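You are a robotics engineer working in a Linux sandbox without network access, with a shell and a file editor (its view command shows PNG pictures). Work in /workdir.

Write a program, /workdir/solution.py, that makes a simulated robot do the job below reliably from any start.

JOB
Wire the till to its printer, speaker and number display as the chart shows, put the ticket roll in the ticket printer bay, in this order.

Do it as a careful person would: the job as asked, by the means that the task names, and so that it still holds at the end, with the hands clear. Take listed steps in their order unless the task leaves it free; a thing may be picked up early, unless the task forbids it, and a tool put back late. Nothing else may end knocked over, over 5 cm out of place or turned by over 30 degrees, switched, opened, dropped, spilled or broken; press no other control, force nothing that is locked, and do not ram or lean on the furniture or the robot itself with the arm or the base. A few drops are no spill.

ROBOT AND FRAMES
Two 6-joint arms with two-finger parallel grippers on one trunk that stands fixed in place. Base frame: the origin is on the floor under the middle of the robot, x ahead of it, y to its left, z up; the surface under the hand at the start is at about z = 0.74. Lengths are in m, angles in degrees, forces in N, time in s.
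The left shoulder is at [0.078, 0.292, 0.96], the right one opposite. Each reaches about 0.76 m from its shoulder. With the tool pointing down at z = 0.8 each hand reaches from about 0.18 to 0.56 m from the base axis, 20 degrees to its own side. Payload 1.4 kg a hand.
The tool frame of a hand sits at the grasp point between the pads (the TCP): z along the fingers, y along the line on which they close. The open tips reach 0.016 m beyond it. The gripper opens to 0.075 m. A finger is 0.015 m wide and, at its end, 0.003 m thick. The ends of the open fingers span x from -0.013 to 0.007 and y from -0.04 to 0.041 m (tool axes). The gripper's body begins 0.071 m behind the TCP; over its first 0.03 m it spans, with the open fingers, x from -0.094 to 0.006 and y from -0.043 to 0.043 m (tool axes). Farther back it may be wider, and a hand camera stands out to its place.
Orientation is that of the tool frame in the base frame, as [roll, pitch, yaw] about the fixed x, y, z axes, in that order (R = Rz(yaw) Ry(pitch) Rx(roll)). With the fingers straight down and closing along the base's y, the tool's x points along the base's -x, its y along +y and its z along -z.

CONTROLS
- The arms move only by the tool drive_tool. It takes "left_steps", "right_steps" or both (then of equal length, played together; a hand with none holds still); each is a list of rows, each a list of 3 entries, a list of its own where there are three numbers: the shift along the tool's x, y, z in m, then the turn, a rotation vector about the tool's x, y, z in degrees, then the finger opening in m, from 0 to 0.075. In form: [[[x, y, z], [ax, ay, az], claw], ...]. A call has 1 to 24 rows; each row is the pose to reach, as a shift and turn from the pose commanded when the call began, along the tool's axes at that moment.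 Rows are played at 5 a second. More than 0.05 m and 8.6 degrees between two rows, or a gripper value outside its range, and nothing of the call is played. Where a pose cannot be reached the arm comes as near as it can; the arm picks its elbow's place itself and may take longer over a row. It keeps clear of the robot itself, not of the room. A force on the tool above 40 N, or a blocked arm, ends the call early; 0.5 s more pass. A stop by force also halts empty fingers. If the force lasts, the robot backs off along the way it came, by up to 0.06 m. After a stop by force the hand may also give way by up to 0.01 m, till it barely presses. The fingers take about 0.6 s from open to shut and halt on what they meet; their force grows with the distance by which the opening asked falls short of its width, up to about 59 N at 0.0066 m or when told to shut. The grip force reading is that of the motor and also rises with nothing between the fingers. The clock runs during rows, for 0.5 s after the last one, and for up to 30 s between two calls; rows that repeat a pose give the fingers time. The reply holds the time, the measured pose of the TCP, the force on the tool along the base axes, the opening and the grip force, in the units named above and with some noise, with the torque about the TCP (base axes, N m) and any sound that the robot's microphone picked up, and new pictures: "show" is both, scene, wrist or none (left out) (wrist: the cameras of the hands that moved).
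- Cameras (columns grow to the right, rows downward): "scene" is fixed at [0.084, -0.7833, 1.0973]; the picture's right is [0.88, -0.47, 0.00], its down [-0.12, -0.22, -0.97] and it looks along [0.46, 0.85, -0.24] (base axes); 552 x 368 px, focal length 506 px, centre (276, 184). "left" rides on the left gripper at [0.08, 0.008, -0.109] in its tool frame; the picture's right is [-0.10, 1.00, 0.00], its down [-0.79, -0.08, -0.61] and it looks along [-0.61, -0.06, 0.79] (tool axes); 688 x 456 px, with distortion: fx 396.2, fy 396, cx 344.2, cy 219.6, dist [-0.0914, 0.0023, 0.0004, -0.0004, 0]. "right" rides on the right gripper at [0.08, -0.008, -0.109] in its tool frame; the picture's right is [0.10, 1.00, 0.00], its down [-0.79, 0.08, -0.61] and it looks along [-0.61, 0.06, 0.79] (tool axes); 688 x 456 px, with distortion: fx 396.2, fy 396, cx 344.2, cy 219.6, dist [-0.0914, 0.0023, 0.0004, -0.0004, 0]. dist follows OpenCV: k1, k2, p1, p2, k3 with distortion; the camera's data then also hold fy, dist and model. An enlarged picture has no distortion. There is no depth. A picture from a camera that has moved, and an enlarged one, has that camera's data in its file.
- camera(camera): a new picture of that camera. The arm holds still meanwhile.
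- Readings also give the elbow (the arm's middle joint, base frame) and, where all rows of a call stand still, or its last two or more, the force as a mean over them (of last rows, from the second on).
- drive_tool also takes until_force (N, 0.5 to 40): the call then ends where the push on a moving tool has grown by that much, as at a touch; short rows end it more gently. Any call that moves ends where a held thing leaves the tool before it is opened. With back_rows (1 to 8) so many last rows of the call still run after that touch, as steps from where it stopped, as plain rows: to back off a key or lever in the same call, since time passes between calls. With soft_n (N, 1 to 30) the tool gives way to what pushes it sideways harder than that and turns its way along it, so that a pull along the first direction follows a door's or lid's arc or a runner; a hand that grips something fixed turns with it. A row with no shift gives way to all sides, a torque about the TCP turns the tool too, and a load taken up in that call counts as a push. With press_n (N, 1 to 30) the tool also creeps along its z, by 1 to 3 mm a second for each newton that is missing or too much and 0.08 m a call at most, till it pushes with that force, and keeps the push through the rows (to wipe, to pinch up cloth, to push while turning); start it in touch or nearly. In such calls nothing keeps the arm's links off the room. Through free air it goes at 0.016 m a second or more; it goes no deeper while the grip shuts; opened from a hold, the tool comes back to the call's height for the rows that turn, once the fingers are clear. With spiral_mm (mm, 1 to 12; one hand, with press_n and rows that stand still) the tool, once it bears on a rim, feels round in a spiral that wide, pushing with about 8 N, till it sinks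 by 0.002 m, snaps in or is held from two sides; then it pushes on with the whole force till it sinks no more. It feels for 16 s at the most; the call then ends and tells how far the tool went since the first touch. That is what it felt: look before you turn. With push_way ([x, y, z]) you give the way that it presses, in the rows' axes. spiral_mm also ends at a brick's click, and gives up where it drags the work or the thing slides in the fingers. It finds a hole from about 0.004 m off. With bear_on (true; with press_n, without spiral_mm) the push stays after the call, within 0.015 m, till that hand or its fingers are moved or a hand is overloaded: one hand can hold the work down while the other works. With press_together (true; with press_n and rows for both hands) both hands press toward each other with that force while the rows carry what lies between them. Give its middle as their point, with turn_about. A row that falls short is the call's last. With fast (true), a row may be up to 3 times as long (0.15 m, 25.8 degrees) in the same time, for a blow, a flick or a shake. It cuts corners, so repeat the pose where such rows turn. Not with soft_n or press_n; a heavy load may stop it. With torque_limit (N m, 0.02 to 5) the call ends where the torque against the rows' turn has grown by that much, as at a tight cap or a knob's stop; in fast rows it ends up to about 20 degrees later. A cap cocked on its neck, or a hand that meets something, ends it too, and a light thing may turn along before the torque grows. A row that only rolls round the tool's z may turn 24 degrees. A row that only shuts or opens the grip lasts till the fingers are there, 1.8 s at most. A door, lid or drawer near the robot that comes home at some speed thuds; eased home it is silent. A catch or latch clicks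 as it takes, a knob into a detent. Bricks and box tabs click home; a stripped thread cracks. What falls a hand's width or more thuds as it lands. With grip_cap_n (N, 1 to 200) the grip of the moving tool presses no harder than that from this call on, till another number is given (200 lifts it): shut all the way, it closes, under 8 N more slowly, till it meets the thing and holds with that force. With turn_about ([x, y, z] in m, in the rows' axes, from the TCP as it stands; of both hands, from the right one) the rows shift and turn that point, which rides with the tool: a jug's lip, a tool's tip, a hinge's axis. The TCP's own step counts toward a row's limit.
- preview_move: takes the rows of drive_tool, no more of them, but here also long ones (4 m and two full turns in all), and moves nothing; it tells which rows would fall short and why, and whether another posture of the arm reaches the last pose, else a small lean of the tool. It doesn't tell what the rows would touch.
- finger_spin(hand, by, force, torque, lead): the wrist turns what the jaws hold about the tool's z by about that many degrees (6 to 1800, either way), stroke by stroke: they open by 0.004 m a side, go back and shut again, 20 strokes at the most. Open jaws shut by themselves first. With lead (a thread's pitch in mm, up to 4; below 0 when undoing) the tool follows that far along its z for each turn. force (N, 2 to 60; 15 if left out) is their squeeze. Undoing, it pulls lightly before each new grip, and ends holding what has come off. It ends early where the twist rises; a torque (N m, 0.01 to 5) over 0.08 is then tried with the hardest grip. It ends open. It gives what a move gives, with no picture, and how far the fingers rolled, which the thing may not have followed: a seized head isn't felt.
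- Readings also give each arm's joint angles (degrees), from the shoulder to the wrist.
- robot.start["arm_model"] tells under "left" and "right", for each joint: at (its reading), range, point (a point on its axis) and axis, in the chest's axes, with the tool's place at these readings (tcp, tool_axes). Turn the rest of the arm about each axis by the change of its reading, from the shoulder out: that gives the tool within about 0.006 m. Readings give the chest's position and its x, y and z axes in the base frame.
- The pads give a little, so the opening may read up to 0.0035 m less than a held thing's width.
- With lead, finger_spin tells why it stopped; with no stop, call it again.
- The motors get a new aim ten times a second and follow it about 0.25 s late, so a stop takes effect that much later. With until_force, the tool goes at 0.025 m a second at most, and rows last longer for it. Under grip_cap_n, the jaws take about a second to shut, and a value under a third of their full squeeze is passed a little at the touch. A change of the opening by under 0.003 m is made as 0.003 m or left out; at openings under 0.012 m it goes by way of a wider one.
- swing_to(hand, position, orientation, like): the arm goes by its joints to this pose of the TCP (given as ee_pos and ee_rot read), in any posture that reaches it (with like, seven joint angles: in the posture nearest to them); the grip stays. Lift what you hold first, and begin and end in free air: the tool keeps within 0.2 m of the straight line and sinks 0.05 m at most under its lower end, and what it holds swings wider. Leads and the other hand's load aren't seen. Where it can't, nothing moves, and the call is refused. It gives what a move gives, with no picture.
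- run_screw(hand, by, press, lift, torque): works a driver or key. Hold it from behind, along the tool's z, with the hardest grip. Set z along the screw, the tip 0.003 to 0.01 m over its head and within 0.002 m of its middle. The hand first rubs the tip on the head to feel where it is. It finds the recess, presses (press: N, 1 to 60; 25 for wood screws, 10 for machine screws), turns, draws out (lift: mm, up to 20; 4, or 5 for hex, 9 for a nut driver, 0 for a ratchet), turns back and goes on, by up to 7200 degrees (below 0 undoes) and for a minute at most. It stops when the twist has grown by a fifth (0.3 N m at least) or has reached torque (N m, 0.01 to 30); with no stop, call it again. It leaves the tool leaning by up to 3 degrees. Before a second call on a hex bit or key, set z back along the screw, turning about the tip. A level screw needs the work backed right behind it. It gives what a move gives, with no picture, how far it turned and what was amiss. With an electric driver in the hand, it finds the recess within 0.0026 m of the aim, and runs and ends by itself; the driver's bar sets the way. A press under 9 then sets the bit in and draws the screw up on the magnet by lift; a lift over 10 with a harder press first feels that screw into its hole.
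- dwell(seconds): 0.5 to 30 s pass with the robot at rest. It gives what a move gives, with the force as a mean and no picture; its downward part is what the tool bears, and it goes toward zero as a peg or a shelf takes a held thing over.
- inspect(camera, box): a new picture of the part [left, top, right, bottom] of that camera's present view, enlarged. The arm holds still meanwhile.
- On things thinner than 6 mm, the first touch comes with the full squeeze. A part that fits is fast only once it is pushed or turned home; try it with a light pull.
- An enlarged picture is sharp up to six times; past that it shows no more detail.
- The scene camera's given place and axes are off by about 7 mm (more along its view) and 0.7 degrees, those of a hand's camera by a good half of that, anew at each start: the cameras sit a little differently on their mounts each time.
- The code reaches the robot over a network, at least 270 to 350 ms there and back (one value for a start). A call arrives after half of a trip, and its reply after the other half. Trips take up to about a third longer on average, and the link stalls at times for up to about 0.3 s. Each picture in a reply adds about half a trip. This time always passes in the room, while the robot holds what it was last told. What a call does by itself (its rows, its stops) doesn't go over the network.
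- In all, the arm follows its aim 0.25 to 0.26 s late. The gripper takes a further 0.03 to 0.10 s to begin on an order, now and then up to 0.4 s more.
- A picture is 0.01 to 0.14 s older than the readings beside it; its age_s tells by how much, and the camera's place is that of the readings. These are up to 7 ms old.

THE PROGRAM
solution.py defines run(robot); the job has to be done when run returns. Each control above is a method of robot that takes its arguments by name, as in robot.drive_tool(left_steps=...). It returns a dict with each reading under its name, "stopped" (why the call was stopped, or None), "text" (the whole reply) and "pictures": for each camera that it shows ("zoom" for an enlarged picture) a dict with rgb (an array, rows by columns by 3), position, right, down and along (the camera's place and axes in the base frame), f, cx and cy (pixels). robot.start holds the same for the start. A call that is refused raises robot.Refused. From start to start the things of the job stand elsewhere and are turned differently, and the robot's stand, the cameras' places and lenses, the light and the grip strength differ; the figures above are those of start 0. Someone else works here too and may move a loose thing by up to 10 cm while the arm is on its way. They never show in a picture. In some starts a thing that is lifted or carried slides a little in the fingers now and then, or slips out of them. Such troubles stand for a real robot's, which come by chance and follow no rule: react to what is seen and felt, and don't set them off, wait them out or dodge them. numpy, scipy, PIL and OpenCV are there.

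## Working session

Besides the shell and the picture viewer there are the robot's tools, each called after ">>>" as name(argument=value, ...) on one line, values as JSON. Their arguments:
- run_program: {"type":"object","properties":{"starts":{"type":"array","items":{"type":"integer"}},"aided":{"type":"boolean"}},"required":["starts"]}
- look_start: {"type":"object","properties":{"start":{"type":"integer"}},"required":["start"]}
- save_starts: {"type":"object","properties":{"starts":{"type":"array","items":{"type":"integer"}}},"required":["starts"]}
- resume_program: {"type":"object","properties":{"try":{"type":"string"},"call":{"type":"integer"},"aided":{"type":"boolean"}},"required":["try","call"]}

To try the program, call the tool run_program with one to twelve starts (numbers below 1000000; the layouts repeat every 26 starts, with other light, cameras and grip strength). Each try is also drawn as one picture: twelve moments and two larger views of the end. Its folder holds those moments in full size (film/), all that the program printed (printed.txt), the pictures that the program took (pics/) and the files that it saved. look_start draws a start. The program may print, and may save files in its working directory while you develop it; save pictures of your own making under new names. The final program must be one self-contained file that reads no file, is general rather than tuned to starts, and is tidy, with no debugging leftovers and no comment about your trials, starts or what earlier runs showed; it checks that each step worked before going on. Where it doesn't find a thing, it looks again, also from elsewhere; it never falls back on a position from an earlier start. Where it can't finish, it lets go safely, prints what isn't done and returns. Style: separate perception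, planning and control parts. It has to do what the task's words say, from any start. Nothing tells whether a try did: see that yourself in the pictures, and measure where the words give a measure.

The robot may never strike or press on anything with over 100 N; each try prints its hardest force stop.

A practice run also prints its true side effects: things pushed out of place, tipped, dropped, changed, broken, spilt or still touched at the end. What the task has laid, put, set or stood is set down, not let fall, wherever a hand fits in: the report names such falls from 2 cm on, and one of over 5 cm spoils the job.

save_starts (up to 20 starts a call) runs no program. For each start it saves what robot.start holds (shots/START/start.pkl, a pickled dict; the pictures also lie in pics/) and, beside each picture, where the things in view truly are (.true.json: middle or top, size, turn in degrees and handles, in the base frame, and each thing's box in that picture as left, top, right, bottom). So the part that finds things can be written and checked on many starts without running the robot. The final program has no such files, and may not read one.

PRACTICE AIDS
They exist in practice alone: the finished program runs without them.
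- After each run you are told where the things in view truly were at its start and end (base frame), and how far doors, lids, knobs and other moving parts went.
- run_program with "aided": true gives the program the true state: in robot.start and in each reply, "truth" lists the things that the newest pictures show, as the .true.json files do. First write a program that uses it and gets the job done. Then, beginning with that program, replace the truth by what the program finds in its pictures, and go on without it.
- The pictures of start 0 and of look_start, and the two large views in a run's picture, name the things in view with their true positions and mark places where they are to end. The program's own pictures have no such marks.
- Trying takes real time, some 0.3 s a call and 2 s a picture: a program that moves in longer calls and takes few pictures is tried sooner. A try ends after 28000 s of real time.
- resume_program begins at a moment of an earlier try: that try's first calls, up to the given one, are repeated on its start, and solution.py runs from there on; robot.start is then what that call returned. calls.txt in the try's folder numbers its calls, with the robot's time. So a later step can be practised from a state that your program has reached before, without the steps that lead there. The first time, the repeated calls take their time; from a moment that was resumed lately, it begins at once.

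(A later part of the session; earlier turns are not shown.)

```bash
cd /workdir; cat src/30_camera.py src/40_world.py
```

```text
# ======================================================================================
# Perception: pictures, and the printed marks on the devices
# ======================================================================================

class Picture:
    """One picture, with the camera's pose as read and as best known (x right, y down, z ahead)."""

    def __init__(self, data):
        axes = Rotation.from_matrix(np.c_[data["right"], data["down"], data["along"]]).as_matrix()
        self.read_pose = self.pose = frame(axes, data["position"])
        self.focal = np.array([data["f"], data.get("fy", data["f"])])
        self.centre = np.array([data["cx"], data["cy"]]) - PIXEL_SHIFT
        self.lens = np.array(data.get("dist", np.zeros(5)), float)
        self.rgb = np.asarray(data["rgb"], np.float32)
        self.size = np.array(self.rgb.shape[1::-1])
        self.grey = self.rgb[..., :2].min(axis=2)

    def distorted(self, flat):
        k1, k2, p1, p2, k3 = self.lens[:5]
        x, y = flat[..., 0], flat[..., 1]
        r2 = np.minimum(x * x + y * y, 2.5)
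        radial = 1 + r2 * (k1 + r2 * (k2 + r2 * k3))
        return np.stack([x * radial + 2 * p1 * x * y + p2 * (r2 + 2 * x * x),
                         y * radial + 2 * p2 * x * y + p1 * (r2 + 2 * y * y)], axis=-1)

    def pixels(self, points, pose=None):
        local = carry(inverse(self.pose if pose is None else pose), points)
        return self.distorted(local[..., :2] / np.maximum(local[..., 2:], 1e-3)) * self.focal + self.centre

    def rays(self, pixels):
        seen = (np.asarray(pixels, float) - self.centre) / self.focal
        flat = seen.copy()
        for _ in range(8):
            flat += seen - self.distorted(flat)
        return unit(np.concatenate([flat, np.ones_like(flat[..., :1])], axis=-1)) @ self.pose[:3, :3].T

    def on_level(self, pixels, z):
        """Where the pixels' rays meet the level plane at height z."""
        rays, eye = self.rays(pixels), self.pose[:3, 3]
        return eye + rays * (z - eye[2]) / np.minimum(rays[..., 2:], -1e-3)

    def holds(self, pixels, margin=1):
        return np.all((pixels >= margin) & (pixels <= self.size - 1 - margin), axis=-1)

    def sample(self, image, pixels, interpolation=cv2.INTER_LINEAR):
        return cv2.remap(image, pixels.astype(np.float32), None, interpolation, borderMode=cv2.BORDER_REPLICATE)


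PIXEL_SHIFT = 0.5
PRINT_STEP = 0.1


@lru_cache(maxsize=None)
def printed(device, area):
    """An area (left, bottom, right, top; mm) of a device's face, drawn from its model."""
    left, bottom, right, top = area
    step = PRINT_STEP / 2
    image = np.full((round((top - bottom) / step), round((right - left) / step)), FACES[device].paint, np.uint8)
    for outlines, shade in FACES[device].shapes:
        corners = [np.round((((o - (left, top)) * (1, -1)) / step - 0.5) * 16).astype(np.int32) for o in outlines]
        cv2.fillPoly(image, corners, shade, shift=4)
    return cv2.resize(image, None, fx=0.5, fy=0.5, interpolation=cv2.INTER_AREA).astype(np.float32)


def peak(scores):
    """Sub-pixel place (column, row) and height of the highest score, or None at the border."""
    row, column = np.unravel_index(scores.argmax(), scores.shape)
    if not (0 < row < scores.shape[0] - 1 and 0 < column < scores.shape[1] - 1):
        return None
    lines = scores[row, column - 1:column + 2], scores[row - 1:row + 2, column]
    fine = [0.5 * (a - c) / min(a - 2 * b + c, -1e-9) for a, b, c in lines]
    return np.add((column, row), fine), scores[row, column]


def is_golden(picture, corners):
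    """Whether a quadrangle of the picture has the speaker's paint, which tells its label from the till's."""
    grid = np.linspace(np.linspace(*corners[:2], 8), np.linspace(*corners[:1:-1], 8), 16)
    _, green, blue = np.median(picture.sample(picture.rgb, grid), axis=(0, 1))
    return blue < 0.42 * green


def match_area(picture, device, pose, area, reach, least_scale=1.0):
    """Seeks an area of a face within reach (mm) of where it is expected.

    Gives its middle in the device's frame, the pixel that shows it and the correlation, or None.
    """
    middle, size = np.add(area[:2], area[2:]) / 2, np.subtract(area[2:], area[:2])
    proud = SOCKET_PROUD if area in FACES[device].sockets.values() else 0.0
    probe = carry(pose, face_points(middle + np.array([(0, 0), (1, 0), (0, 1)])))
    sight = unit(probe[0] - picture.pose[:3, 3])
    pixels = picture.pixels(probe)
    scale = np.linalg.norm(pixels[1:] - pixels[0], axis=1)
    if (sight @ pose[:3, 0] < 0.25 or sight @ picture.pose[:3, 2] < 0.6 or scale.min() < least_scale
            or not picture.holds(pixels[0], margin=-reach * scale.min())):
        return None
    count = np.maximum(np.round(size * np.minimum(scale * (1.0 if reach > 4 else 2.0), 8)), 4).astype(int)
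    step = size / count
    pad = np.ceil(reach / step).astype(int) + 1
    grid = np.stack(np.meshgrid(*[np.arange(n + 2 * p) - (n - 1) / 2 - p for n, p in zip(count, pad)]), axis=-1)
    where = picture.pixels(carry(pose, face_points(middle + grid * step * (1, -1), proud)))
    is_digit = device == "display" and area[1] > 80
    seen = picture.sample(picture.rgb[..., 0].copy() if is_digit else picture.grey, where, cv2.INTER_CUBIC)
    blur = 0.6 / scale / PRINT_STEP
    model = cv2.GaussianBlur(printed(device, area), (0, 0), blur[0], sigmaY=blur[1])
    model = cv2.resize(model, tuple(count.tolist()), interpolation=cv2.INTER_AREA)
    found = peak(cv2.matchTemplate(seen, model, cv2.TM_CCOEFF_NORMED))
    if found is None:
        return None
    place = middle + (found[0] - pad) * step * (1, -1)
    corners = picture.pixels(carry(pose, face_points(box_outline(*place, *size * 0.9))))
    if not picture.holds(corners, 0).all():
        return None
    if area in FACES[device].landmarks and is_golden(picture, corners) != (device == "speaker"):
        return None
    return face_points(middle, proud), picture.pixels(carry(pose, face_points(place, proud))), found[1]


def match_glimpse(picture, device, pose, window, reach):
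    """Tells which part of a face a picture shows in a window where that part is expected.

    Gives the point of the device at the window's middle, its pixel and the correlation, or None.
    """
    middle, size = np.add(window[:2], window[2:]) / 2, np.subtract(window[2:], window[:2])
    grid = np.stack(np.meshgrid(*[np.arange(n) - (n - 1) / 2 for n in np.round(size / PRINT_STEP)]), axis=-1)
    where = picture.pixels(carry(pose, face_points(middle + grid * PRINT_STEP * (1, -1))))
    if not picture.holds(where).all():
        return None
    area = (*np.floor(middle - size / 2 - reach).tolist(), *np.ceil(middle + size / 2 + reach).tolist())
    pixel_size = size[0] / np.linalg.norm(where[0, 0] - where[0, -1])
    model = cv2.GaussianBlur(printed(device, area), (0, 0), 0.7 * pixel_size / PRINT_STEP)
    found = peak(cv2.matchTemplate(model, picture.sample(picture.grey, where, cv2.INTER_CUBIC), cv2.TM_CCOEFF_NORMED))
    if found is None:
        return None
    place = (area[0], area[3]) + (found[0] + np.array(where.shape[1::-1]) / 2) * PRINT_STEP * (1, -1)
    return face_points(place), picture.pixels(carry(pose, face_points(middle))), found[1]


def match_fingertip(picture, tool, side, opening, reach):
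    """Seeks a finger's end against a lighter ground; gives its tip in the tool frame and its pixel."""
    corners = finger_end(side, opening)
    outline = picture.pixels(carry(tool, corners))
    tip = corners[:4].mean(axis=0)
    expected = picture.pixels(carry(tool, tip))
    scale = picture.focal[0] * MM / np.linalg.norm(tip - CAMERA_AT)
    low, size = np.round(expected - np.array([8, 4]) * scale), np.round(np.array([16, 13]) * scale).astype(int)
    model = np.ones(size[::-1] * 4, np.float32)
    hull = cv2.convexHull(np.round((((outline - low) + 0.5) * 4 - 0.5) * 16).astype(np.int32))
    cv2.fillConvexPoly(model, hull, 0.0, shift=4)
    model = cv2.GaussianBlur(cv2.resize(model, tuple(size.tolist()), interpolation=cv2.INTER_AREA), (0, 0), 0.7)
    pad = int(reach * scale)
    grid = np.stack(np.meshgrid(*[np.arange(-pad, n + pad) for n in size]), axis=-1) + low
    found = peak(cv2.matchTemplate(picture.sample(picture.rgb.max(axis=2), grid), model, cv2.TM_CCOEFF_NORMED))
    if found is None or found[1] < 0.9:
        return None
    return tip, expected + found[0] - pad


def yellowness(picture):
    rgb = cv2.GaussianBlur(picture.rgb, (0, 0), 1.5) + 1
    cast = np.median(rgb / rgb.mean(axis=2, keepdims=True), axis=(0, 1))
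    rgb = rgb / cast
    brightness = rgb.max(axis=2)
    return (rgb[..., :2].min(axis=2) - rgb[..., 2]) / (brightness + 10), brightness / np.median(brightness)


def find_row(pictures):
    """Rough pose of the row of devices: where the cream, yellow and black boxes fit the colours best."""
    maps = []
    for picture in pictures:
        yellow, bright = yellowness(picture)
        cream, gold, dark = (yellow > 0.13) & (yellow < 0.47), yellow >= 0.47, (bright < 0.62) & (yellow < 0.13)
        grey = ~(cream | gold | dark)
        black = 0.5 * dark - 0.7 * grey
        looks = {"till": 1.0 * cream - grey, "speaker": 2.0 * gold - grey, "printer": black, "display": black}
        maps.append({d: cv2.GaussianBlur(m.astype(np.float32), (0, 0), 3) for d, m in looks.items()})
    inner = {}
    for device, boxes in SOLIDS.items():
        box = np.add(boxes[0], np.tile([0.012, -0.012], 3))
        counts = (4, 4, 2) if device == "till" else (2, 2, 3)
        lines = [np.linspace(box[2 * i], box[2 * i + 1], n) for i, n in enumerate(counts)]
        inner[device] = np.array(list(itertools.product(*lines))) + (0, ROW[device], 0)

    def best(xs, ys, headings):
        places = np.array([(x, y, 0) for x in xs for y in ys])
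        results = []
        for heading in headings:
            score = np.zeros(len(places))
            for (picture, looks), device in itertools.product(zip(pictures, maps), DEVICES):
                points = places[:, None] + carry(level_frame(0, 0, heading), inner[device])
                pixels = picture.pixels(points)
                seen = picture.holds(pixels) & ((points - picture.pose[:3, 3]) @ picture.pose[:3, 2] > 0.05)
                score += (picture.sample(looks[device], pixels) * seen).sum(axis=1)
            results.append((score.max(), *places[score.argmax(), :2], heading))
        return max(results)

    _, x, y, heading = best(np.arange(0.2, 0.8, 0.025), np.arange(-0.6, 0.6, 0.025), np.arange(-72, 73, 8) * DEG)
    near = np.linspace(-1, 1, 9)
    score, x, y, heading = best(x + 0.03 * near, y + 0.03 * near, heading + 10 * DEG * near)
    return level_frame(x, y, heading), score


class Bearings:
    """One hand's estimate of where the devices stand, and of how it and its camera differ from their readings.

    An iterated Kalman filter over the devices' places, the joints' steady offsets, their play, which
    changes as the arm moves, and the error of the camera's mount. An offset of the first joint only
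    turns all that this hand sees and does alike, so it is left at zero.
    """
    SPREADS = {"offset": np.array([0.01, 1.5, 1.5, 3.5, 1.5, 1.5]) * DEG,
               "play": np.array([0.28, 0.15, 0.15, 0.25, 0.25, 0.35]) * DEG,
               "mount": np.array([7 * MM, 5 * MM, 8 * MM, 0.5 * DEG, 0.5 * DEG, 0.5 * DEG]),
               **{device: np.array([0.03, 0.04, 8 * DEG]) for device in DEVICES}}

    def __init__(self, kinematics, row):
        self.kinematics, self.row = kinematics, row
        ends = np.cumsum([len(s) for s in self.SPREADS.values()])
        self.part = {name: np.arange(end - len(s), end) for (name, s), end in zip(self.SPREADS.items(), ends)}
        self.state = np.zeros(ends[-1])
        self.covariance = np.diag(np.concatenate(list(self.SPREADS.values())) ** 2)
        self.joints = self.read = self.slip = None
        self.found, self.studied, self.tips_seen = set(), set(), set()
        for device in DEVICES:
            self.forget(device)

    def expect(self, device, pose):
        """Forgets what is known of a device, but for a rough place."""
        self.state[self.part[device]] = (*pose[:2, 3], heading_of(pose))
        self.blend(device, 0.0, self.SPREADS[device])
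        self.found.discard(device)
        self.studied.discard(device)

    def forget(self, device):
        """Expects a device only in its rough place in the row, going by another one that has been found."""
        other = next((d for d in DEVICES[::-1] if d != device and d in self.found), None)
        row = self.row if other is None else self.device(other) @ frame(None, (0, -ROW[other], 0))
        self.expect(device, row @ frame(None, (0, ROW[device], 0)))

    def learn_from(self, other):
        for device in other.found - self.found:
            self.expect(device, other.device(device))

    def blend(self, name, keep, spread):
        """Keeps a share of what is known about a part of the state and adds fresh uncertainty."""
        part, keep = self.part[name], np.broadcast_to(keep, len(spread))
        self.covariance[part] *= keep[:, None]
        self.covariance[:, part] *= keep
        self.covariance[part, part] += np.square(spread)

    def note_reading(self, read, joints):
        if self.joints is not None:
            keep = np.exp(-np.abs(joints - self.joints) / (0.5 * DEG))
            self.state[self.part["play"]] *= keep
            self.blend("play", keep, self.SPREADS["play"] * np.sqrt(1 - keep ** 2))
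        self.read, self.joints = read, joints
        self.slip = read @ inverse(self.kinematics.chain(joints)[0])

    def device(self, name, state=None):
        return level_frame(*(self.state if state is None else state)[self.part[name]])

    def socket(self, port):
        """Frame at the mouth of a socket, x pointing into it."""
        area = FACES[port.device].sockets[port.lead.device]
        return self.device(port.device) @ frame(None, face_points(np.add(area[:2], area[2:]) / 2, SOCKET_PROUD))

    def seat(self):
        """The roll's pose in the printer's bay."""
        return self.device("printer") @ frame(None, ROLL_SEAT)

    def clearance(self, points):
        """Distance of each point from the nearest device; negative inside one."""
        distances = []
        for device, boxes in SOLIDS.items():
            local = carry(inverse(self.device(device)), points)
            distances += [box_distance(local, box) for box in boxes]
        return np.min(distances, axis=0)

    def hides(self, eye, points):
        """Whether a device stands between the eye and each point."""
        return self.clearance(np.linspace(eye + 0 * points, points, 60)).min(axis=0) < 0

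    def joint_errors(self, state=None):
        state = self.state if state is None else state
        return state[self.part["offset"]] + state[self.part["play"]]

    def tool(self, state=None):
        """Where the hand truly is."""
        return self.slip @ self.kinematics.chain(self.joints + self.joint_errors(state))[0]

    def mounted(self, on_tool, state=None):
        """Where a camera truly is that is said to sit thus on the tool."""
        state = self.state if state is None else state
        pivot = frame(None, CAMERA_AT)
        return self.tool(state) @ nudged(pivot, state[self.part["mount"]]) @ inverse(pivot) @ on_tool

    def camera(self, picture, state=None):
        return self.mounted(inverse(self.read) @ picture.read_pose, state)

    def solve(self, picture, sightings, noise, start):
        """The state and covariance that best explain sightings (owner, point, pixel), and who agrees."""
        owners = np.array([s[0] for s in sightings])
        points, pixels = (np.array([s[i] for s in sightings]) for i in (1, 2))
        noise = np.where(owners == "tool", 2 * noise, noise)[:, None]
        active = np.concatenate([part for name, part in self.part.items() if name not in DEVICES or name in owners])
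        state = start.copy()

        def misfit(values):
            trial = state.copy()
            trial[active] = values
            placed = np.empty_like(points)
            for owner in set(owners):
                pose = self.tool(trial) if owner == "tool" else self.device(owner, trial)
                placed[owners == owner] = carry(pose, points[owners == owner])
            return ((picture.pixels(placed, self.camera(picture, trial)) - pixels) / noise).ravel()

        prior = np.linalg.inv(self.covariance)
        for tolerance in (100, 30, 10, 4, 2.5, 2.5):
            error, slope = jacobian(misfit, state[active])
            distance = np.linalg.norm(error.reshape(-1, 2), axis=1)
            weight = np.repeat(1 / (1 + (distance / tolerance) ** 2) ** 2, 2)
            information, pull = prior.copy(), prior @ (state - self.state)
            information[np.ix_(active, active)] += slope.T @ (slope * weight[:, None])
            pull[active] += slope.T @ (weight * error)
            state -= np.linalg.solve(information, pull)
        return state, np.linalg.inv(information), distance < 4

    def doubts(self, picture):
        """For each device, how far it may be from where this camera expects it."""
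        def places(state):
            view = inverse(self.camera(picture, state))
            return np.concatenate([carry(view @ self.device(d, state), (0, 0, SOCKET_V * MM)) for d in DEVICES])

        slopes = np.split(jacobian(places, self.state)[1], len(DEVICES))
        return {d: np.sqrt(np.linalg.eigvalsh(s @ self.covariance @ s.T)[-1]) for d, s in zip(DEVICES, slopes)}

    def search(self, picture, device):
        """Sightings of a device's labels, sought widely and at several distances."""
        best = []
        for depth, twist in itertools.product(np.arange(-0.06, 0.061, 0.02), (-8 * DEG, 0, 8 * DEG)):
            pose = nudged(self.device(device), (depth, 0, 0, 0, 0, twist))
            found = [match_area(picture, device, pose, area, 60, 0.6) for area in FACES[device].landmarks]
            found = [f for f in found if f and f[2] > 0.66]
            best = max(best, found, key=lambda group: sum(f[2] - 0.5 for f in group))
        return [(device, *f[:2]) for f in best]

    def sightings(self, picture, state, device, areas, reach, least_score, least_scale):
        pose = self.device(device, state)
        matches = [match_area(picture, device, pose, area, reach, least_scale) for area in areas]
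        return [(device, *match[:2]) for match in matches if match and match[2] > least_score]

    def fingertips(self, picture, opening):
        if opening < OPEN - 0.5 * MM or not picture.lens.any():
            return []
        tips = [match_fingertip(picture, self.tool(), side, OPEN, 3 if side in self.tips_seen else 16) for side in (-1, 1)]
        return [("tool", *tip) for tip in tips if tip]

    def observe(self, picture, opening):
        """Takes in a picture of the hand's camera and sets its pose. Gives the marks that it confirmed."""
        self.blend("till", 1.0, np.array([0.3 * MM, 0.3 * MM, 0.05 * DEG]))
        state = self.state
        picture.pose = self.camera(picture)
        noise = 0.25 if picture.lens.any() else 0.4
        tips, doubts, rough = self.fingertips(picture, opening), self.doubts(picture), []
        for device in DEVICES:
            if doubts[device] < 6 * MM:
                rough += self.sightings(picture, state, device, FACES[device].landmarks, 16, 0.66, 0.6)
            elif picture.lens.any():
                rough += self.search(picture, device)
        sure = {device for device in DEVICES if doubts[device] < 2 * MM}
        if rough:
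            state = self.solve(picture, tips + rough, 1.5 * picture.focal[0] / 400, state)[0]
        for reach, slack in ((3.4, 3), (1.6, 1)):
            picture.pose, seen = self.camera(picture, state), list(tips)
            for device in sure | {s[0] for s in rough}:
                letters = self.sightings(picture, state, device, FACES[device].letters, reach, 0.8, 1.1)
                if len(letters) >= 5 or device in sure:
                    seen += letters + self.sightings(picture, state, device, FACES[device].marks, reach, 0.8, 1.1)
            if not seen:
                picture.pose = self.camera(picture)
                return []
            state, covariance, agree = self.solve(picture, seen, noise * slack, state)
        self.state, self.covariance = state, (covariance + covariance.T) / 2
        picture.pose = self.camera(picture)
        seen = [s for s, ok in zip(seen, agree) if ok]
        self.tips_seen |= {np.sign(s[1][1]) for s in seen if s[0] == "tool"}
        self.found |= {device for device in DEVICES if sum(s[0] == device for s in seen) >= 5}
        return [s for s in seen if s[0] != "tool"]

    def glimpse(self, picture, port, opening, reach):
        """Takes in what shows of a socket's label between the shut fingers. Tells whether it was made out."""
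        device, pose, to_tool = port.device, self.device(port.device), inverse(self.tool())
        area = FACES[device].sockets[port.lead.device]
        places = (area[0] + area[2]) / 2 + np.arange(-20, 20, 0.5)
        rows = LABEL_V - 7, LABEL_V + 6.5
        free = [past_fingers(carry(to_tool @ pose, face_points(np.c_[places, np.full(len(places), v)])),
                             carry(to_tool, picture.pose[:3, 3]), opening, 0.7 * MM) for v in rows]
        places = places[free[0] & free[1]]
        if len(places) < 10:
            return False
        match = match_glimpse(picture, device, pose, (places[0], rows[0], places[-1], rows[1]), reach)
        if match is None or match[2] < 0.85:
            return False
        self.state, self.covariance, _ = self.solve(picture, [(device, *match[:2])], 0.5, self.state)
        picture.pose = self.camera(picture)
        picture.marks.append((device, *match[:2]))
        return True

    def read_bay(self, picture):
        """Takes in the word on the floor of the printer's bay. Tells whether it was made out."""
        self.blend("printer", 1.0, np.array([2 * MM, 2 * MM, 0.5 * DEG]))
        state = self.state
        for areas, reach in ((FACES["bay"].landmarks, 14), (FACES["bay"].letters, 2.5)):
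            picture.pose, floor = self.camera(picture, state), self.device("printer", state) @ BAY_FLOOR
            matches = [match_area(picture, "bay", floor, area, reach) for area in areas]
            seen = [("printer", carry(BAY_FLOOR, match[0]), match[1]) for match in matches if match and match[2] > 0.7]
            if 2 * len(seen) <= len(areas):
                picture.pose = self.camera(picture)
                return False
            state, covariance, _ = self.solve(picture, seen, 0.4, state)
        self.state, self.covariance = state, (covariance + covariance.T) / 2
        picture.pose = self.camera(picture)
        picture.marks += seen
        return True
```

```bash
cd /workdir; cat src/50_outlines.py src/55_roll.py
```

```text
# ======================================================================================
# Perception: plugs
# ======================================================================================

def tint(picture, colour):
    """How much more of the colour each pixel has than grey, cream or yellow would."""
    red, green, blue = np.moveaxis(picture.rgb, 2, 0)
    return {"blue": lambda: blue - np.maximum(red, green),
            "green": lambda: green - np.maximum(red, blue),
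            "red": lambda: 0.7 * (red - 2 * green + np.minimum(green, blue))}[colour]()


def tinted(picture, colour):
    """The tint as a share of the brightness."""
    return tint(picture, colour) / (picture.rgb.max(axis=2) + 12)


def hull_outline(corners, eye, rounding, spacing):
    """Points and outward normals along the outline of a rounded convex body, as seen from the eye."""
    ahead = unit(corners.mean(axis=0) - eye)
    across = unit(np.cross(ahead, np.eye(3)[np.abs(ahead).argmin()]))
    local = (corners - eye) @ np.c_[across, np.cross(ahead, across), ahead]
    order = cv2.convexHull((local[:, :2] / local[:, 2:]).astype(np.float32), returnPoints=False).ravel()
    starts, ends = corners[order], corners[np.roll(order, -1)]
    sides = unit(np.cross(starts - eye, ends - eye))
    sides *= -np.sign(sides @ ahead)[:, None]
    points, normals = [], []
    for start, end, before, side in zip(starts, ends, np.roll(sides, 1, axis=0), sides):
        bend = int(rounding * np.linalg.norm(side - before) / spacing + 0.5)
        run = int(np.linalg.norm(np.cross(end - start, ahead)) / spacing + 0.5)
        points += [np.tile(start, (bend, 1)), np.linspace(start, end, 2 * run + 1)[1::2]]
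        normals += [unit(np.linspace(before, side, 2 * bend + 1)[1::2]), np.tile(side, (run, 1))]
    points, normals = np.vstack(points), np.vstack(normals)
    return points + rounding * normals, normals


def plug_outline(lead, eye):
    """Points and outward normals along the outline of a plug's body and boot, in its frame."""
    r = lead.rounding
    core = box_corners((r - lead.length, -r, r - lead.width / 2, lead.width / 2 - r,
                        r - lead.height / 2, lead.height / 2 - r))
    body, body_normals = hull_outline(core, eye, r, 0.7 * MM)
    share = np.linspace(0, 1, 12)
    axis = np.outer(-lead.length - share * lead.boot, (1, 0, 0))
    radii = np.interp(share, (0, 1), lead.boot_radii)
    stub = np.vstack([axis, axis[-1] - np.outer(np.arange(1, 6), (1.5 * MM, 0, 0))])
    off_stub = np.linalg.norm(np.cross(unit(body - eye)[:, None], stub - eye), axis=2)
    free = (off_stub > np.pad(radii, (0, 5), "edge") + 0.7 * MM).all(axis=1)
    side = unit(np.cross((1, 0, 0), eye))
    boot_normals = np.repeat([side, -side], len(axis) - 2, axis=0)
    boot = np.tile(axis[1:-1], (2, 1)) + boot_normals * np.tile(radii[1:-1], 2)[:, None]
    depth = np.linalg.norm(body - eye, axis=1).mean()
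    beyond = (eye + unit(boot - eye) * depth) @ body_normals.T - np.sum(body * body_normals, axis=1)
    clear = beyond.max(axis=1) > 1.0 * MM
    return np.vstack([body[free], boot[clear]]), np.vstack([body_normals[free], boot_normals[clear]])


def seek_edges(picture, image, pixels, ways, reach, least_step):
    """How far along each way (pixels) the image falls most steeply, and whether it does so clearly."""
    step = max(0.5, reach / 12)
    offsets = np.arange(-reach - 3 * step, reach + 3.01 * step, step)
    lines = picture.sample(image, pixels[:, None] + offsets[:, None] * ways[:, None])
    fall = -ndimage.gaussian_filter1d(lines, 1.6, axis=1, order=1, mode="nearest")
    nearness = np.exp(-0.5 * (offsets / reach) ** 2)
    at = np.clip((fall * nearness).argmax(axis=1), 1, len(offsets) - 2)
    rows = np.arange(len(at))
    before, best, after = fall[rows, at - 1], fall[rows, at], fall[rows, at + 1]
    fine = 0.5 * (before - after) / np.minimum(before - 2 * best + after, -1e-9)
    inner, outer = lines[rows, np.maximum(at - 4, 0)], lines[rows, np.minimum(at + 4, len(offsets) - 1)]
    clear = (inner - outer > least_step) & (np.abs(fine) < 1) & picture.holds(pixels, margin=2)
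    return offsets[at] + np.clip(fine, -1, 1) * step, clear, inner, outer


def fit_outline(picture, outline, edges, pose, spread, reaches, guess=None):
    """Moves a body until its outline lies on the picture's edges.

    outline(pose) gives its points and normals, edges(pixels, ways, reach) the offsets of the edges
    and which were found. The body is taken to lie within the spread (a step's six parts) of the
    pose. Gives its pose and the share of the outline that the picture confirms.
    """
    step = np.zeros(6) if guess is None else gap(pose, guess)
    share = 0.0
    for reach in reaches:
        placed = nudged(pose, step)
        points, normals = outline(placed)
        pixels = picture.pixels(carry(placed, points))
        ways = picture.pixels(carry(placed, points + normals * MM)) - pixels
        scale = np.median(np.linalg.norm(ways, axis=1))
        ways = unit(ways)
        offsets, found = edges(pixels, ways, max(reach / MM * scale, 1.5))
        if found.sum() < 10:
            return placed, 0.0
        points, ways, goals = points[found], ways[found], (pixels + ways * offsets[:, None])[found]
        noise = 0.3 + 0.1 * scale

        def misfit(trial):
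            return np.sum((picture.pixels(carry(nudged(pose, trial), points)) - goals) * ways, axis=1) / noise

        for slack in (0.6, 0.3):
            error, slope = jacobian(misfit, step)
            weight = 1 / (1 + (error / max(slack * reach / MM * scale / noise, 1.0)) ** 2) ** 2
            information = slope.T @ (slope * weight[:, None]) + np.diag(spread ** -2.0)
            step = step - np.linalg.solve(information, slope.T @ (weight * error) + step / spread ** 2)
        share = (np.abs(misfit(step)) < 2).sum() / len(found)
    return nudged(pose, step), share


def fit_plug(picture, lead, pose, spread, reach, guess=None, fingers=None):
    """Fits a plug's outline; fingers gives the hand's pose and opening where it holds the plug."""
    image = cv2.GaussianBlur(tint(picture, lead.colour), (0, 0), 0.6)

    def outline(placed):
        points, normals = plug_outline(lead, carry(inverse(placed), picture.pose[:3, 3]))
        if fingers is None:
            return points, normals
        to_tool = inverse(fingers[0])
        free = past_fingers(carry(to_tool @ placed, points), carry(to_tool, picture.pose[:3, 3]), fingers[1], 0.0)
        return points[free], normals[free]

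    def edges(pixels, ways, reach):
        offsets, clear, inner, outer = seek_edges(picture, image, pixels, ways, reach, 3)
        level = np.clip(0.15 * np.percentile(inner, 85), 3, 7)
        coloured = inner > (level if fingers is None else -25)
        return offsets, clear & coloured & (inner - outer > level) & (outer < 0.6 * np.maximum(inner, 0))

    reaches = np.geomspace(reach, 0.7 * MM, 5)
    return fit_outline(picture, outline, edges, pose, spread, reaches, guess)


LYING_SPREAD = np.array([0.02, 0.02, 1.5 * MM, 2 * DEG, 2 * DEG, 30 * DEG])
NEAR_SPREAD = np.array([0.4 * MM, 8 * MM, 4 * MM, 2 * DEG, 2 * DEG, 8 * DEG])
HELD_SPREAD = np.array([4 * MM, 2 * MM, 3 * MM, 1.5 * DEG, 6 * DEG, 1.5 * DEG])
SEATED_SPREAD = np.array([8 * MM, 2 * MM, 1 * MM, 2 * DEG, 3 * DEG, 3 * DEG])


def levelled(pose):
    return level_frame(*pose[:2, 3], heading_of(pose), pose[2, 3])


def lead_mask(picture, lead):
    mask = cv2.GaussianBlur(tinted(picture, lead.colour), (0, 0), 0.8) > 0.2
    return cv2.morphologyEx(mask.astype(np.uint8), cv2.MORPH_CLOSE, np.ones((3, 3), np.uint8))


def lead_points(picture, lead):
    """Points on the table, some millimetres apart, that show the lead's colour."""
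    rows, columns = np.nonzero(lead_mask(picture, lead))
    return np.unique(np.round(picture.on_level(np.c_[columns, rows], CABLE_Z) / (3 * MM)), axis=0) * 3 * MM


def lead_course(points, end):
    """Follows a cable's points from its end. Gives (distance, level frame with x towards the end) pairs."""
    points = np.vstack([end, points[np.linalg.norm(points - end, axis=1) < 0.2]])
    links = cdist(points, points)
    along = dijkstra(np.where(links < 0.025, links, 0), indices=0)
    distances = np.arange(0.03, 0.19, 0.01)
    parts = [points[np.abs(along - distance) < 0.005] for distance in distances]
    places = [part.mean(axis=0) if len(part) and part.std(axis=0).max() < 5 * MM else None for part in parts]
    return [(distance, level_frame(*place[:2], np.arctan2(*(before - after)[1::-1]), CABLE_Z))
            for distance, before, place, after in zip(distances[1:], places, places[1:], places[2:])
            if all(each is not None for each in (before, place, after))]


def plug_lumps(picture, mask, level):
    """The middles of the patches of a mask that, at this height, are too thick to be cable."""
    inside = cv2.distanceTransform(mask, cv2.DIST_L2, 5)
    rows, columns = np.nonzero(inside > 2)
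    depth = (picture.on_level(np.c_[columns, rows], level) - picture.pose[:3, 3]) @ picture.pose[:3, 2]
    thick = np.zeros(mask.shape, bool)
    thick[rows, columns] = (inside[rows, columns] * depth / picture.focal[0] > 4.6 * MM) & (depth < 0.7)
    labels, count = ndimage.label(thick)
    return [picture.on_level((column, row), level)
            for row, column in ndimage.center_of_mass(thick, labels, np.arange(1, count + 1))]


def lying_plug(picture, lead, mask, middle):
    """The pose of a plug that lies flat and in full view about this middle, or None."""
    soft = cv2.GaussianBlur(mask.astype(np.float32), (0, 0), 1.0)
    neck = np.outer(np.linspace(0.2, 1.2, 6) * -lead.boot - lead.length, (1, 0, 0))

    def cover(pose, points):
        return picture.sample(soft, picture.pixels(carry(pose, points[None]))).mean()

    def contrast(pose):
        points, normals = plug_outline(lead, carry(inverse(pose), picture.pose[:3, 3]))
        return cover(pose, points - 1.5 * MM * normals) - cover(pose, points + 1.5 * MM * normals)

    poses = [frame(turn(UP * heading), middle) @ frame(None, -lead.middle) for heading in np.arange(0, 360, 12) * DEG]
    scores = [contrast(pose) for pose in poses]
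    peaks = [i for i in np.argsort(scores)[::-1] if scores[i] >= max(0.25, *np.roll(scores, 1 - i)[:3])]
    fits = [fit_plug(picture, lead, poses[i], LYING_SPREAD, 4 * MM) for i in peaks[:3]]
    fits = [(pose, share) for pose, share in fits
            if share > 0.65 and abs(pose[2, 3] - middle[2] - 2 * MM) < 9 * MM and cover(pose, neck) > 0.6]
    return levelled(max(fits, key=lambda fit: fit[1])[0]) if fits else None


@dataclass(eq=False)
class LooseEnd:
    """An end of a lead: its plug's middle, the plug's pose if that is plain to see, and the cable behind it."""
    middle: np.ndarray
    plug: np.ndarray = None
    course: list = ()

    @property
    def heading(self):
        return heading_of(self.course[0][1] if self.plug is None else self.plug)


def loose_ends(picture, lead, bearings, filled):
    """The ends of a lead that lie about, and not in one of the filled ports."""
    eye, mask, points, ends = picture.pose[:3, 3], lead_mask(picture, lead), lead_points(picture, lead), []
    plugged = [carry(bearings.socket(port), lead.middle) for port in filled if port.lead == lead]
    for middle in plug_lumps(picture, mask, TABLE_Z + lead.height / 2):
        near_plugged = any(np.linalg.norm(np.cross(unit(middle - eye), plug - eye)) < 0.025 for plug in plugged)
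        if not near_plugged and not bearings.hides(eye, middle):
            ends.append(LooseEnd(middle, lying_plug(picture, lead, mask, middle), lead_course(points, middle)))
    return [end for end in ends if end.plug is not None or len(end.course) >= 3]


def plug_near(picture, lead, pose):
    """The pose of a lying plug if it is seen close to this one, else None."""
    def fit(aside):
        return fit_plug(picture, lead, pose, NEAR_SPREAD, 4 * MM, nudged(pose, (0, *aside, 0, 0, 0)))

    plug, share = fit((0, 0))
    if share < 0.7:
        asides = itertools.product(np.array([-12, -6, 0, 6, 12]) * MM, np.array([-4, 0, 4]) * MM)
        plug, share = max(map(fit, asides), key=lambda entry: entry[1])
    return levelled(plug) if share > 0.6 else None


def stands_out(picture, lead, socket):
    """How far a plug stands out of a socket: infinitely if none is there, None if the picture does not tell."""
    def fit(out):
        return fit_plug(picture, lead, socket, SEATED_SPREAD, 4 * MM, nudged(socket, (-out, 0, 0, 0, 0, 0)))

    plug, share = max(map(fit, (0, 6 * MM, 12 * MM)), key=lambda entry: entry[1])
    if share > 0.65:
        return -gap(socket, plug)[0]
    body = carry(socket, np.mgrid[-26:-11:2, -6:7:2, 0:1].T.reshape(1, -1, 3) * MM)
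    return np.inf if (picture.sample(tinted(picture, lead.colour), picture.pixels(body)) > 0.15).mean() < 0.2 else None


def held_plug(picture, lead, tool, held, opening):
    """The pose of a plug in the fingers, in the tool frame, sought round the last known one; or None."""
    def fit(step):
        pose, share = fit_plug(picture, lead, last, HELD_SPREAD, 2.5 * MM, nudged(last, step), (tool, opening))
        return share - 0.04 * np.linalg.norm(gap(last, pose) / HELD_SPREAD), pose

    last = tool @ held
    score, pose = fit(np.zeros(6))
    if score < 0.75:
        slips = itertools.product((-5 * MM, 0, 5 * MM), (-3 * MM, 0, 3 * MM), (-12 * DEG, 0, 12 * DEG))
        score, pose = max((fit((x, 0, z, 0, pitch, 0)) for x, z, pitch in slips), key=lambda entry: entry[0])
    return inverse(tool) @ pose if score > 0.55 else None


# ======================================================================================
# Perception: the ticket roll
# ======================================================================================

ROLL_SPREAD = np.array([0.02, 0.02, 3 * MM, 2 * DEG, 0.01 * DEG, 25 * DEG])
FALLEN_SPREAD = np.array([0.01, 0.01, 0.01, 10 * DEG, 0.01 * DEG, 10 * DEG])
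HELD_ROLL_SPREAD = np.array([6 * MM, 0.5 * MM, 6 * MM, 0.3 * DEG, 0.01 * DEG, 0.3 * DEG])


def whiteness(picture, bearings):
    """Each pixel's weakest colour, as a multiple of that of the table."""
    rgb = cv2.GaussianBlur(picture.rgb, (0, 0), 0.7) + 1
    pixels = np.mgrid[0:picture.size[0]:16, 0:picture.size[1] // 3:8].reshape(2, -1).T
    points = picture.on_level(pixels, TABLE_Z)
    bare = (box_distance(carry(inverse(bearings.device("printer")), points), TABLE_TOP) < 0) \
        & ~bearings.hides(picture.pose[:3, 3], points)
    columns, rows = (pixels[bare] if bare.sum() > 40 else pixels).T
    return (rgb / np.median(rgb[rows, columns], axis=0)).min(axis=2)


def roll_outline(picture, pose):
    """Points and normals along the roll's edges: its outline, and the rim and core of the side that shows."""
    eye = carry(inverse(pose), picture.pose[:3, 3])
    points, normals = hull_outline(ROLL_RIMS, eye, 0.0, 2 * MM)
    if abs(eye[1]) - ROLL_WIDTH / 2 < 0.2 * np.linalg.norm(eye):
        return points, normals
    side = np.array([0, np.sign(eye[1]), 0])
    ring = np.insert(disc_outline(0, 0, 2, 72), 1, 0, axis=1)
    rim, core = ring[ring @ unit(eye * (1, 0, 1)) > 0.35], ring[::4]
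    on_side = np.vstack([rim * ROLL_RADIUS, core * ROLL_CORE]) + side * ROLL_WIDTH / 2
    along = np.cross(np.vstack([rim, core]), side)
    across = unit(np.cross(along, on_side - eye))
    across *= -np.sign(np.sum(across * np.vstack([rim, core]), axis=1))[:, None]
    return np.vstack([points, on_side]), np.vstack([normals, across])


def place_roll(picture, white, pose):
    """Shifts the roll on its level to where its edges best meet the picture's. Gives that pose and a score."""
    points, normals = roll_outline(picture, pose)
    shifts = np.array(list(itertools.product(*[np.arange(-24, 25, 3) * MM] * 2, [0])))
    inner, outer = (picture.sample(white, picture.pixels(carry(pose, points + normals * step) + shifts[:, None]))
                    for step in (-2 * MM, 2 * MM))
    scores = np.clip((inner - outer) / 0.25, -0.5, 1).mean(axis=1)
    return shifted(pose, shifts[scores.argmax()]), scores.max()


def bright_edges(picture, white, pixels, ways, reach):
    offsets, clear, inner, _ = seek_edges(picture, white, pixels, ways, reach, 0.1)
    return offsets, clear & (inner > 0.6)


def any_edges(picture, white, pixels, ways, reach):
    """Edges with the brighter side on either hand, as in the hand's shadow the roll can be the darker."""
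    (down, falls, high, low), (up, rises, top, bottom) = (
        seek_edges(picture, sign * np.log(white), pixels, ways, reach, 0.09) for sign in (1, -1))
    falls &= ~rises | (high - low > 0.5 * (top - bottom))
    return np.where(falls, down, up), falls | rises


def roll_frame(middle, heading, lean=0.0):
    """The frame of a roll whose axis leans so far from the level."""
    return frame(turn(UP * heading) @ turn([lean, 0, 0]), middle)


def on_its_rim(roll):
    return abs(roll[2, 1]) < np.sin(10 * DEG)


def upright(roll):
    """The same roll, its frame spun so that z is uppermost, and levelled if it stands on its rim."""
    lean = 0.0 if on_its_rim(roll) else np.arcsin(np.clip(roll[2, 1], -1, 1))
    return roll_frame(roll[:3, 3], np.arctan2(-roll[0, 1], roll[1, 1]), lean)


def white_lumps(picture, white, level):
    """The middles of the white patches that, at this height, would be about as large as the roll."""
    mask = ndimage.binary_fill_holes(white > 1.25)
    inside = cv2.distanceTransform(np.pad(mask, 1).astype(np.uint8), cv2.DIST_L2, 5)[1:-1, 1:-1]
    labels, count = ndimage.label((inside > 8) & (inside > 0.85 * ndimage.maximum_filter(inside, 31)))
    for row, column in ndimage.center_of_mass(inside, labels, np.arange(1, count + 1)):
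        middle = picture.on_level((column, row), level)
        depth = (middle - picture.pose[:3, 3]) @ picture.pose[:3, 2]
        if 0.012 < inside[int(row), int(column)] * depth / picture.focal[0] < 0.04 and depth < 0.65:
            yield middle


def likely_rolls(picture, white, poses, count):
    places = sorted((place_roll(picture, white, pose) for pose in poses), key=lambda place: -place[1])
    return [pose for pose, score in places[:count] if score > 0.3]


def roll_on_table(picture, bearings):
    """The pose of the roll where it stands on its rim, on the table or its holder, or lies on its side; or None."""
    def fit(pose, spread):
        return fit_outline(picture, partial(roll_outline, picture), partial(bright_edges, picture, white), pose,
                           spread, np.geomspace(4 * MM, 1.2 * MM, 5))

    level, white, fits = TABLE_Z + ROLL_RADIUS + 3 * MM, whiteness(picture, bearings), []
    for middle in white_lumps(picture, white, level):
        off_table = box_distance(carry(inverse(bearings.device("printer")), middle), TABLE_TOP) > 0.05
        if off_table or bearings.hides(picture.pose[:3, 3], middle):
            continue
        standing = [roll_frame(middle, heading) for heading in np.arange(0, 180, 12) * DEG]
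        lying = [roll_frame(middle - 0.008 * UP, 0, np.pi / 2)]
        fits += [fit(pose, ROLL_SPREAD) for pose in likely_rolls(picture, white, standing, 3)]
        fits += [fit(pose, FALLEN_SPREAD) for pose in likely_rolls(picture, white, lying, 1)]
    fits = [(pose, share) for pose, share in fits if share > 0.66 and abs(pose[2, 3] - level) < 0.035]
    return upright(max(fits, key=lambda fit: fit[1])[0]) if fits else None


def roll_near(picture, bearings, opening, guesses, spread):
    """The roll's pose if it is seen close to one of these, else None. It may be partly hidden."""
    eye, to_tool = picture.pose[:3, 3], inverse(bearings.tool())

    def outline(placed):
        points, normals = roll_outline(picture, placed)
        spots = carry(placed, points)
        free = (picture.holds(picture.pixels(spots), margin=4) & ~bearings.hides(eye, spots)
                & past_fingers(carry(to_tool, spots), carry(to_tool, eye), opening, 0.0))
        return (points[free], normals[free]) if free.sum() > 30 else (points, normals)

    edges = partial(any_edges, picture, whiteness(picture, bearings))
    fits = [fit_outline(picture, outline, edges, guess, spread, np.geomspace(reach, 1.2 * MM, 5))
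            for guess in guesses for reach in (8 * MM, 4 * MM)]
    pose, share = max(fits, key=lambda fit: fit[1], default=(None, 0))
    return pose if share > 0.62 else None


def roll_on_printer(picture, bearings):
    """The pose of the roll where it has come to rest in the bay or on the printer, however it lies; or None."""
    white, seat, guesses = whiteness(picture, bearings), bearings.seat(), []
    for middle in white_lumps(picture, white, seat[2, 3] + 0.012):
        if np.linalg.norm(middle - seat[:3, 3]) < 0.07:
            turns = itertools.product(np.arange(0, 360, 20) * DEG, np.array([0, 25, 50, 80]) * DEG)
            guesses += [seat, *likely_rolls(picture, white, [roll_frame(middle, *each) for each in turns], 5)]
    roll = roll_near(picture, bearings, OPEN, guesses, FALLEN_SPREAD)
    return None if roll is None else upright(roll)


def is_seated(roll, bearings):
    """Whether a roll in this pose stands on its rim in the bay."""
    seat = bearings.seat()
    return np.linalg.norm(roll[:3, 3] - seat[:3, 3]) < 0.012 and abs(roll[:3, 1] @ seat[:3, 1]) > np.cos(13 * DEG)
```

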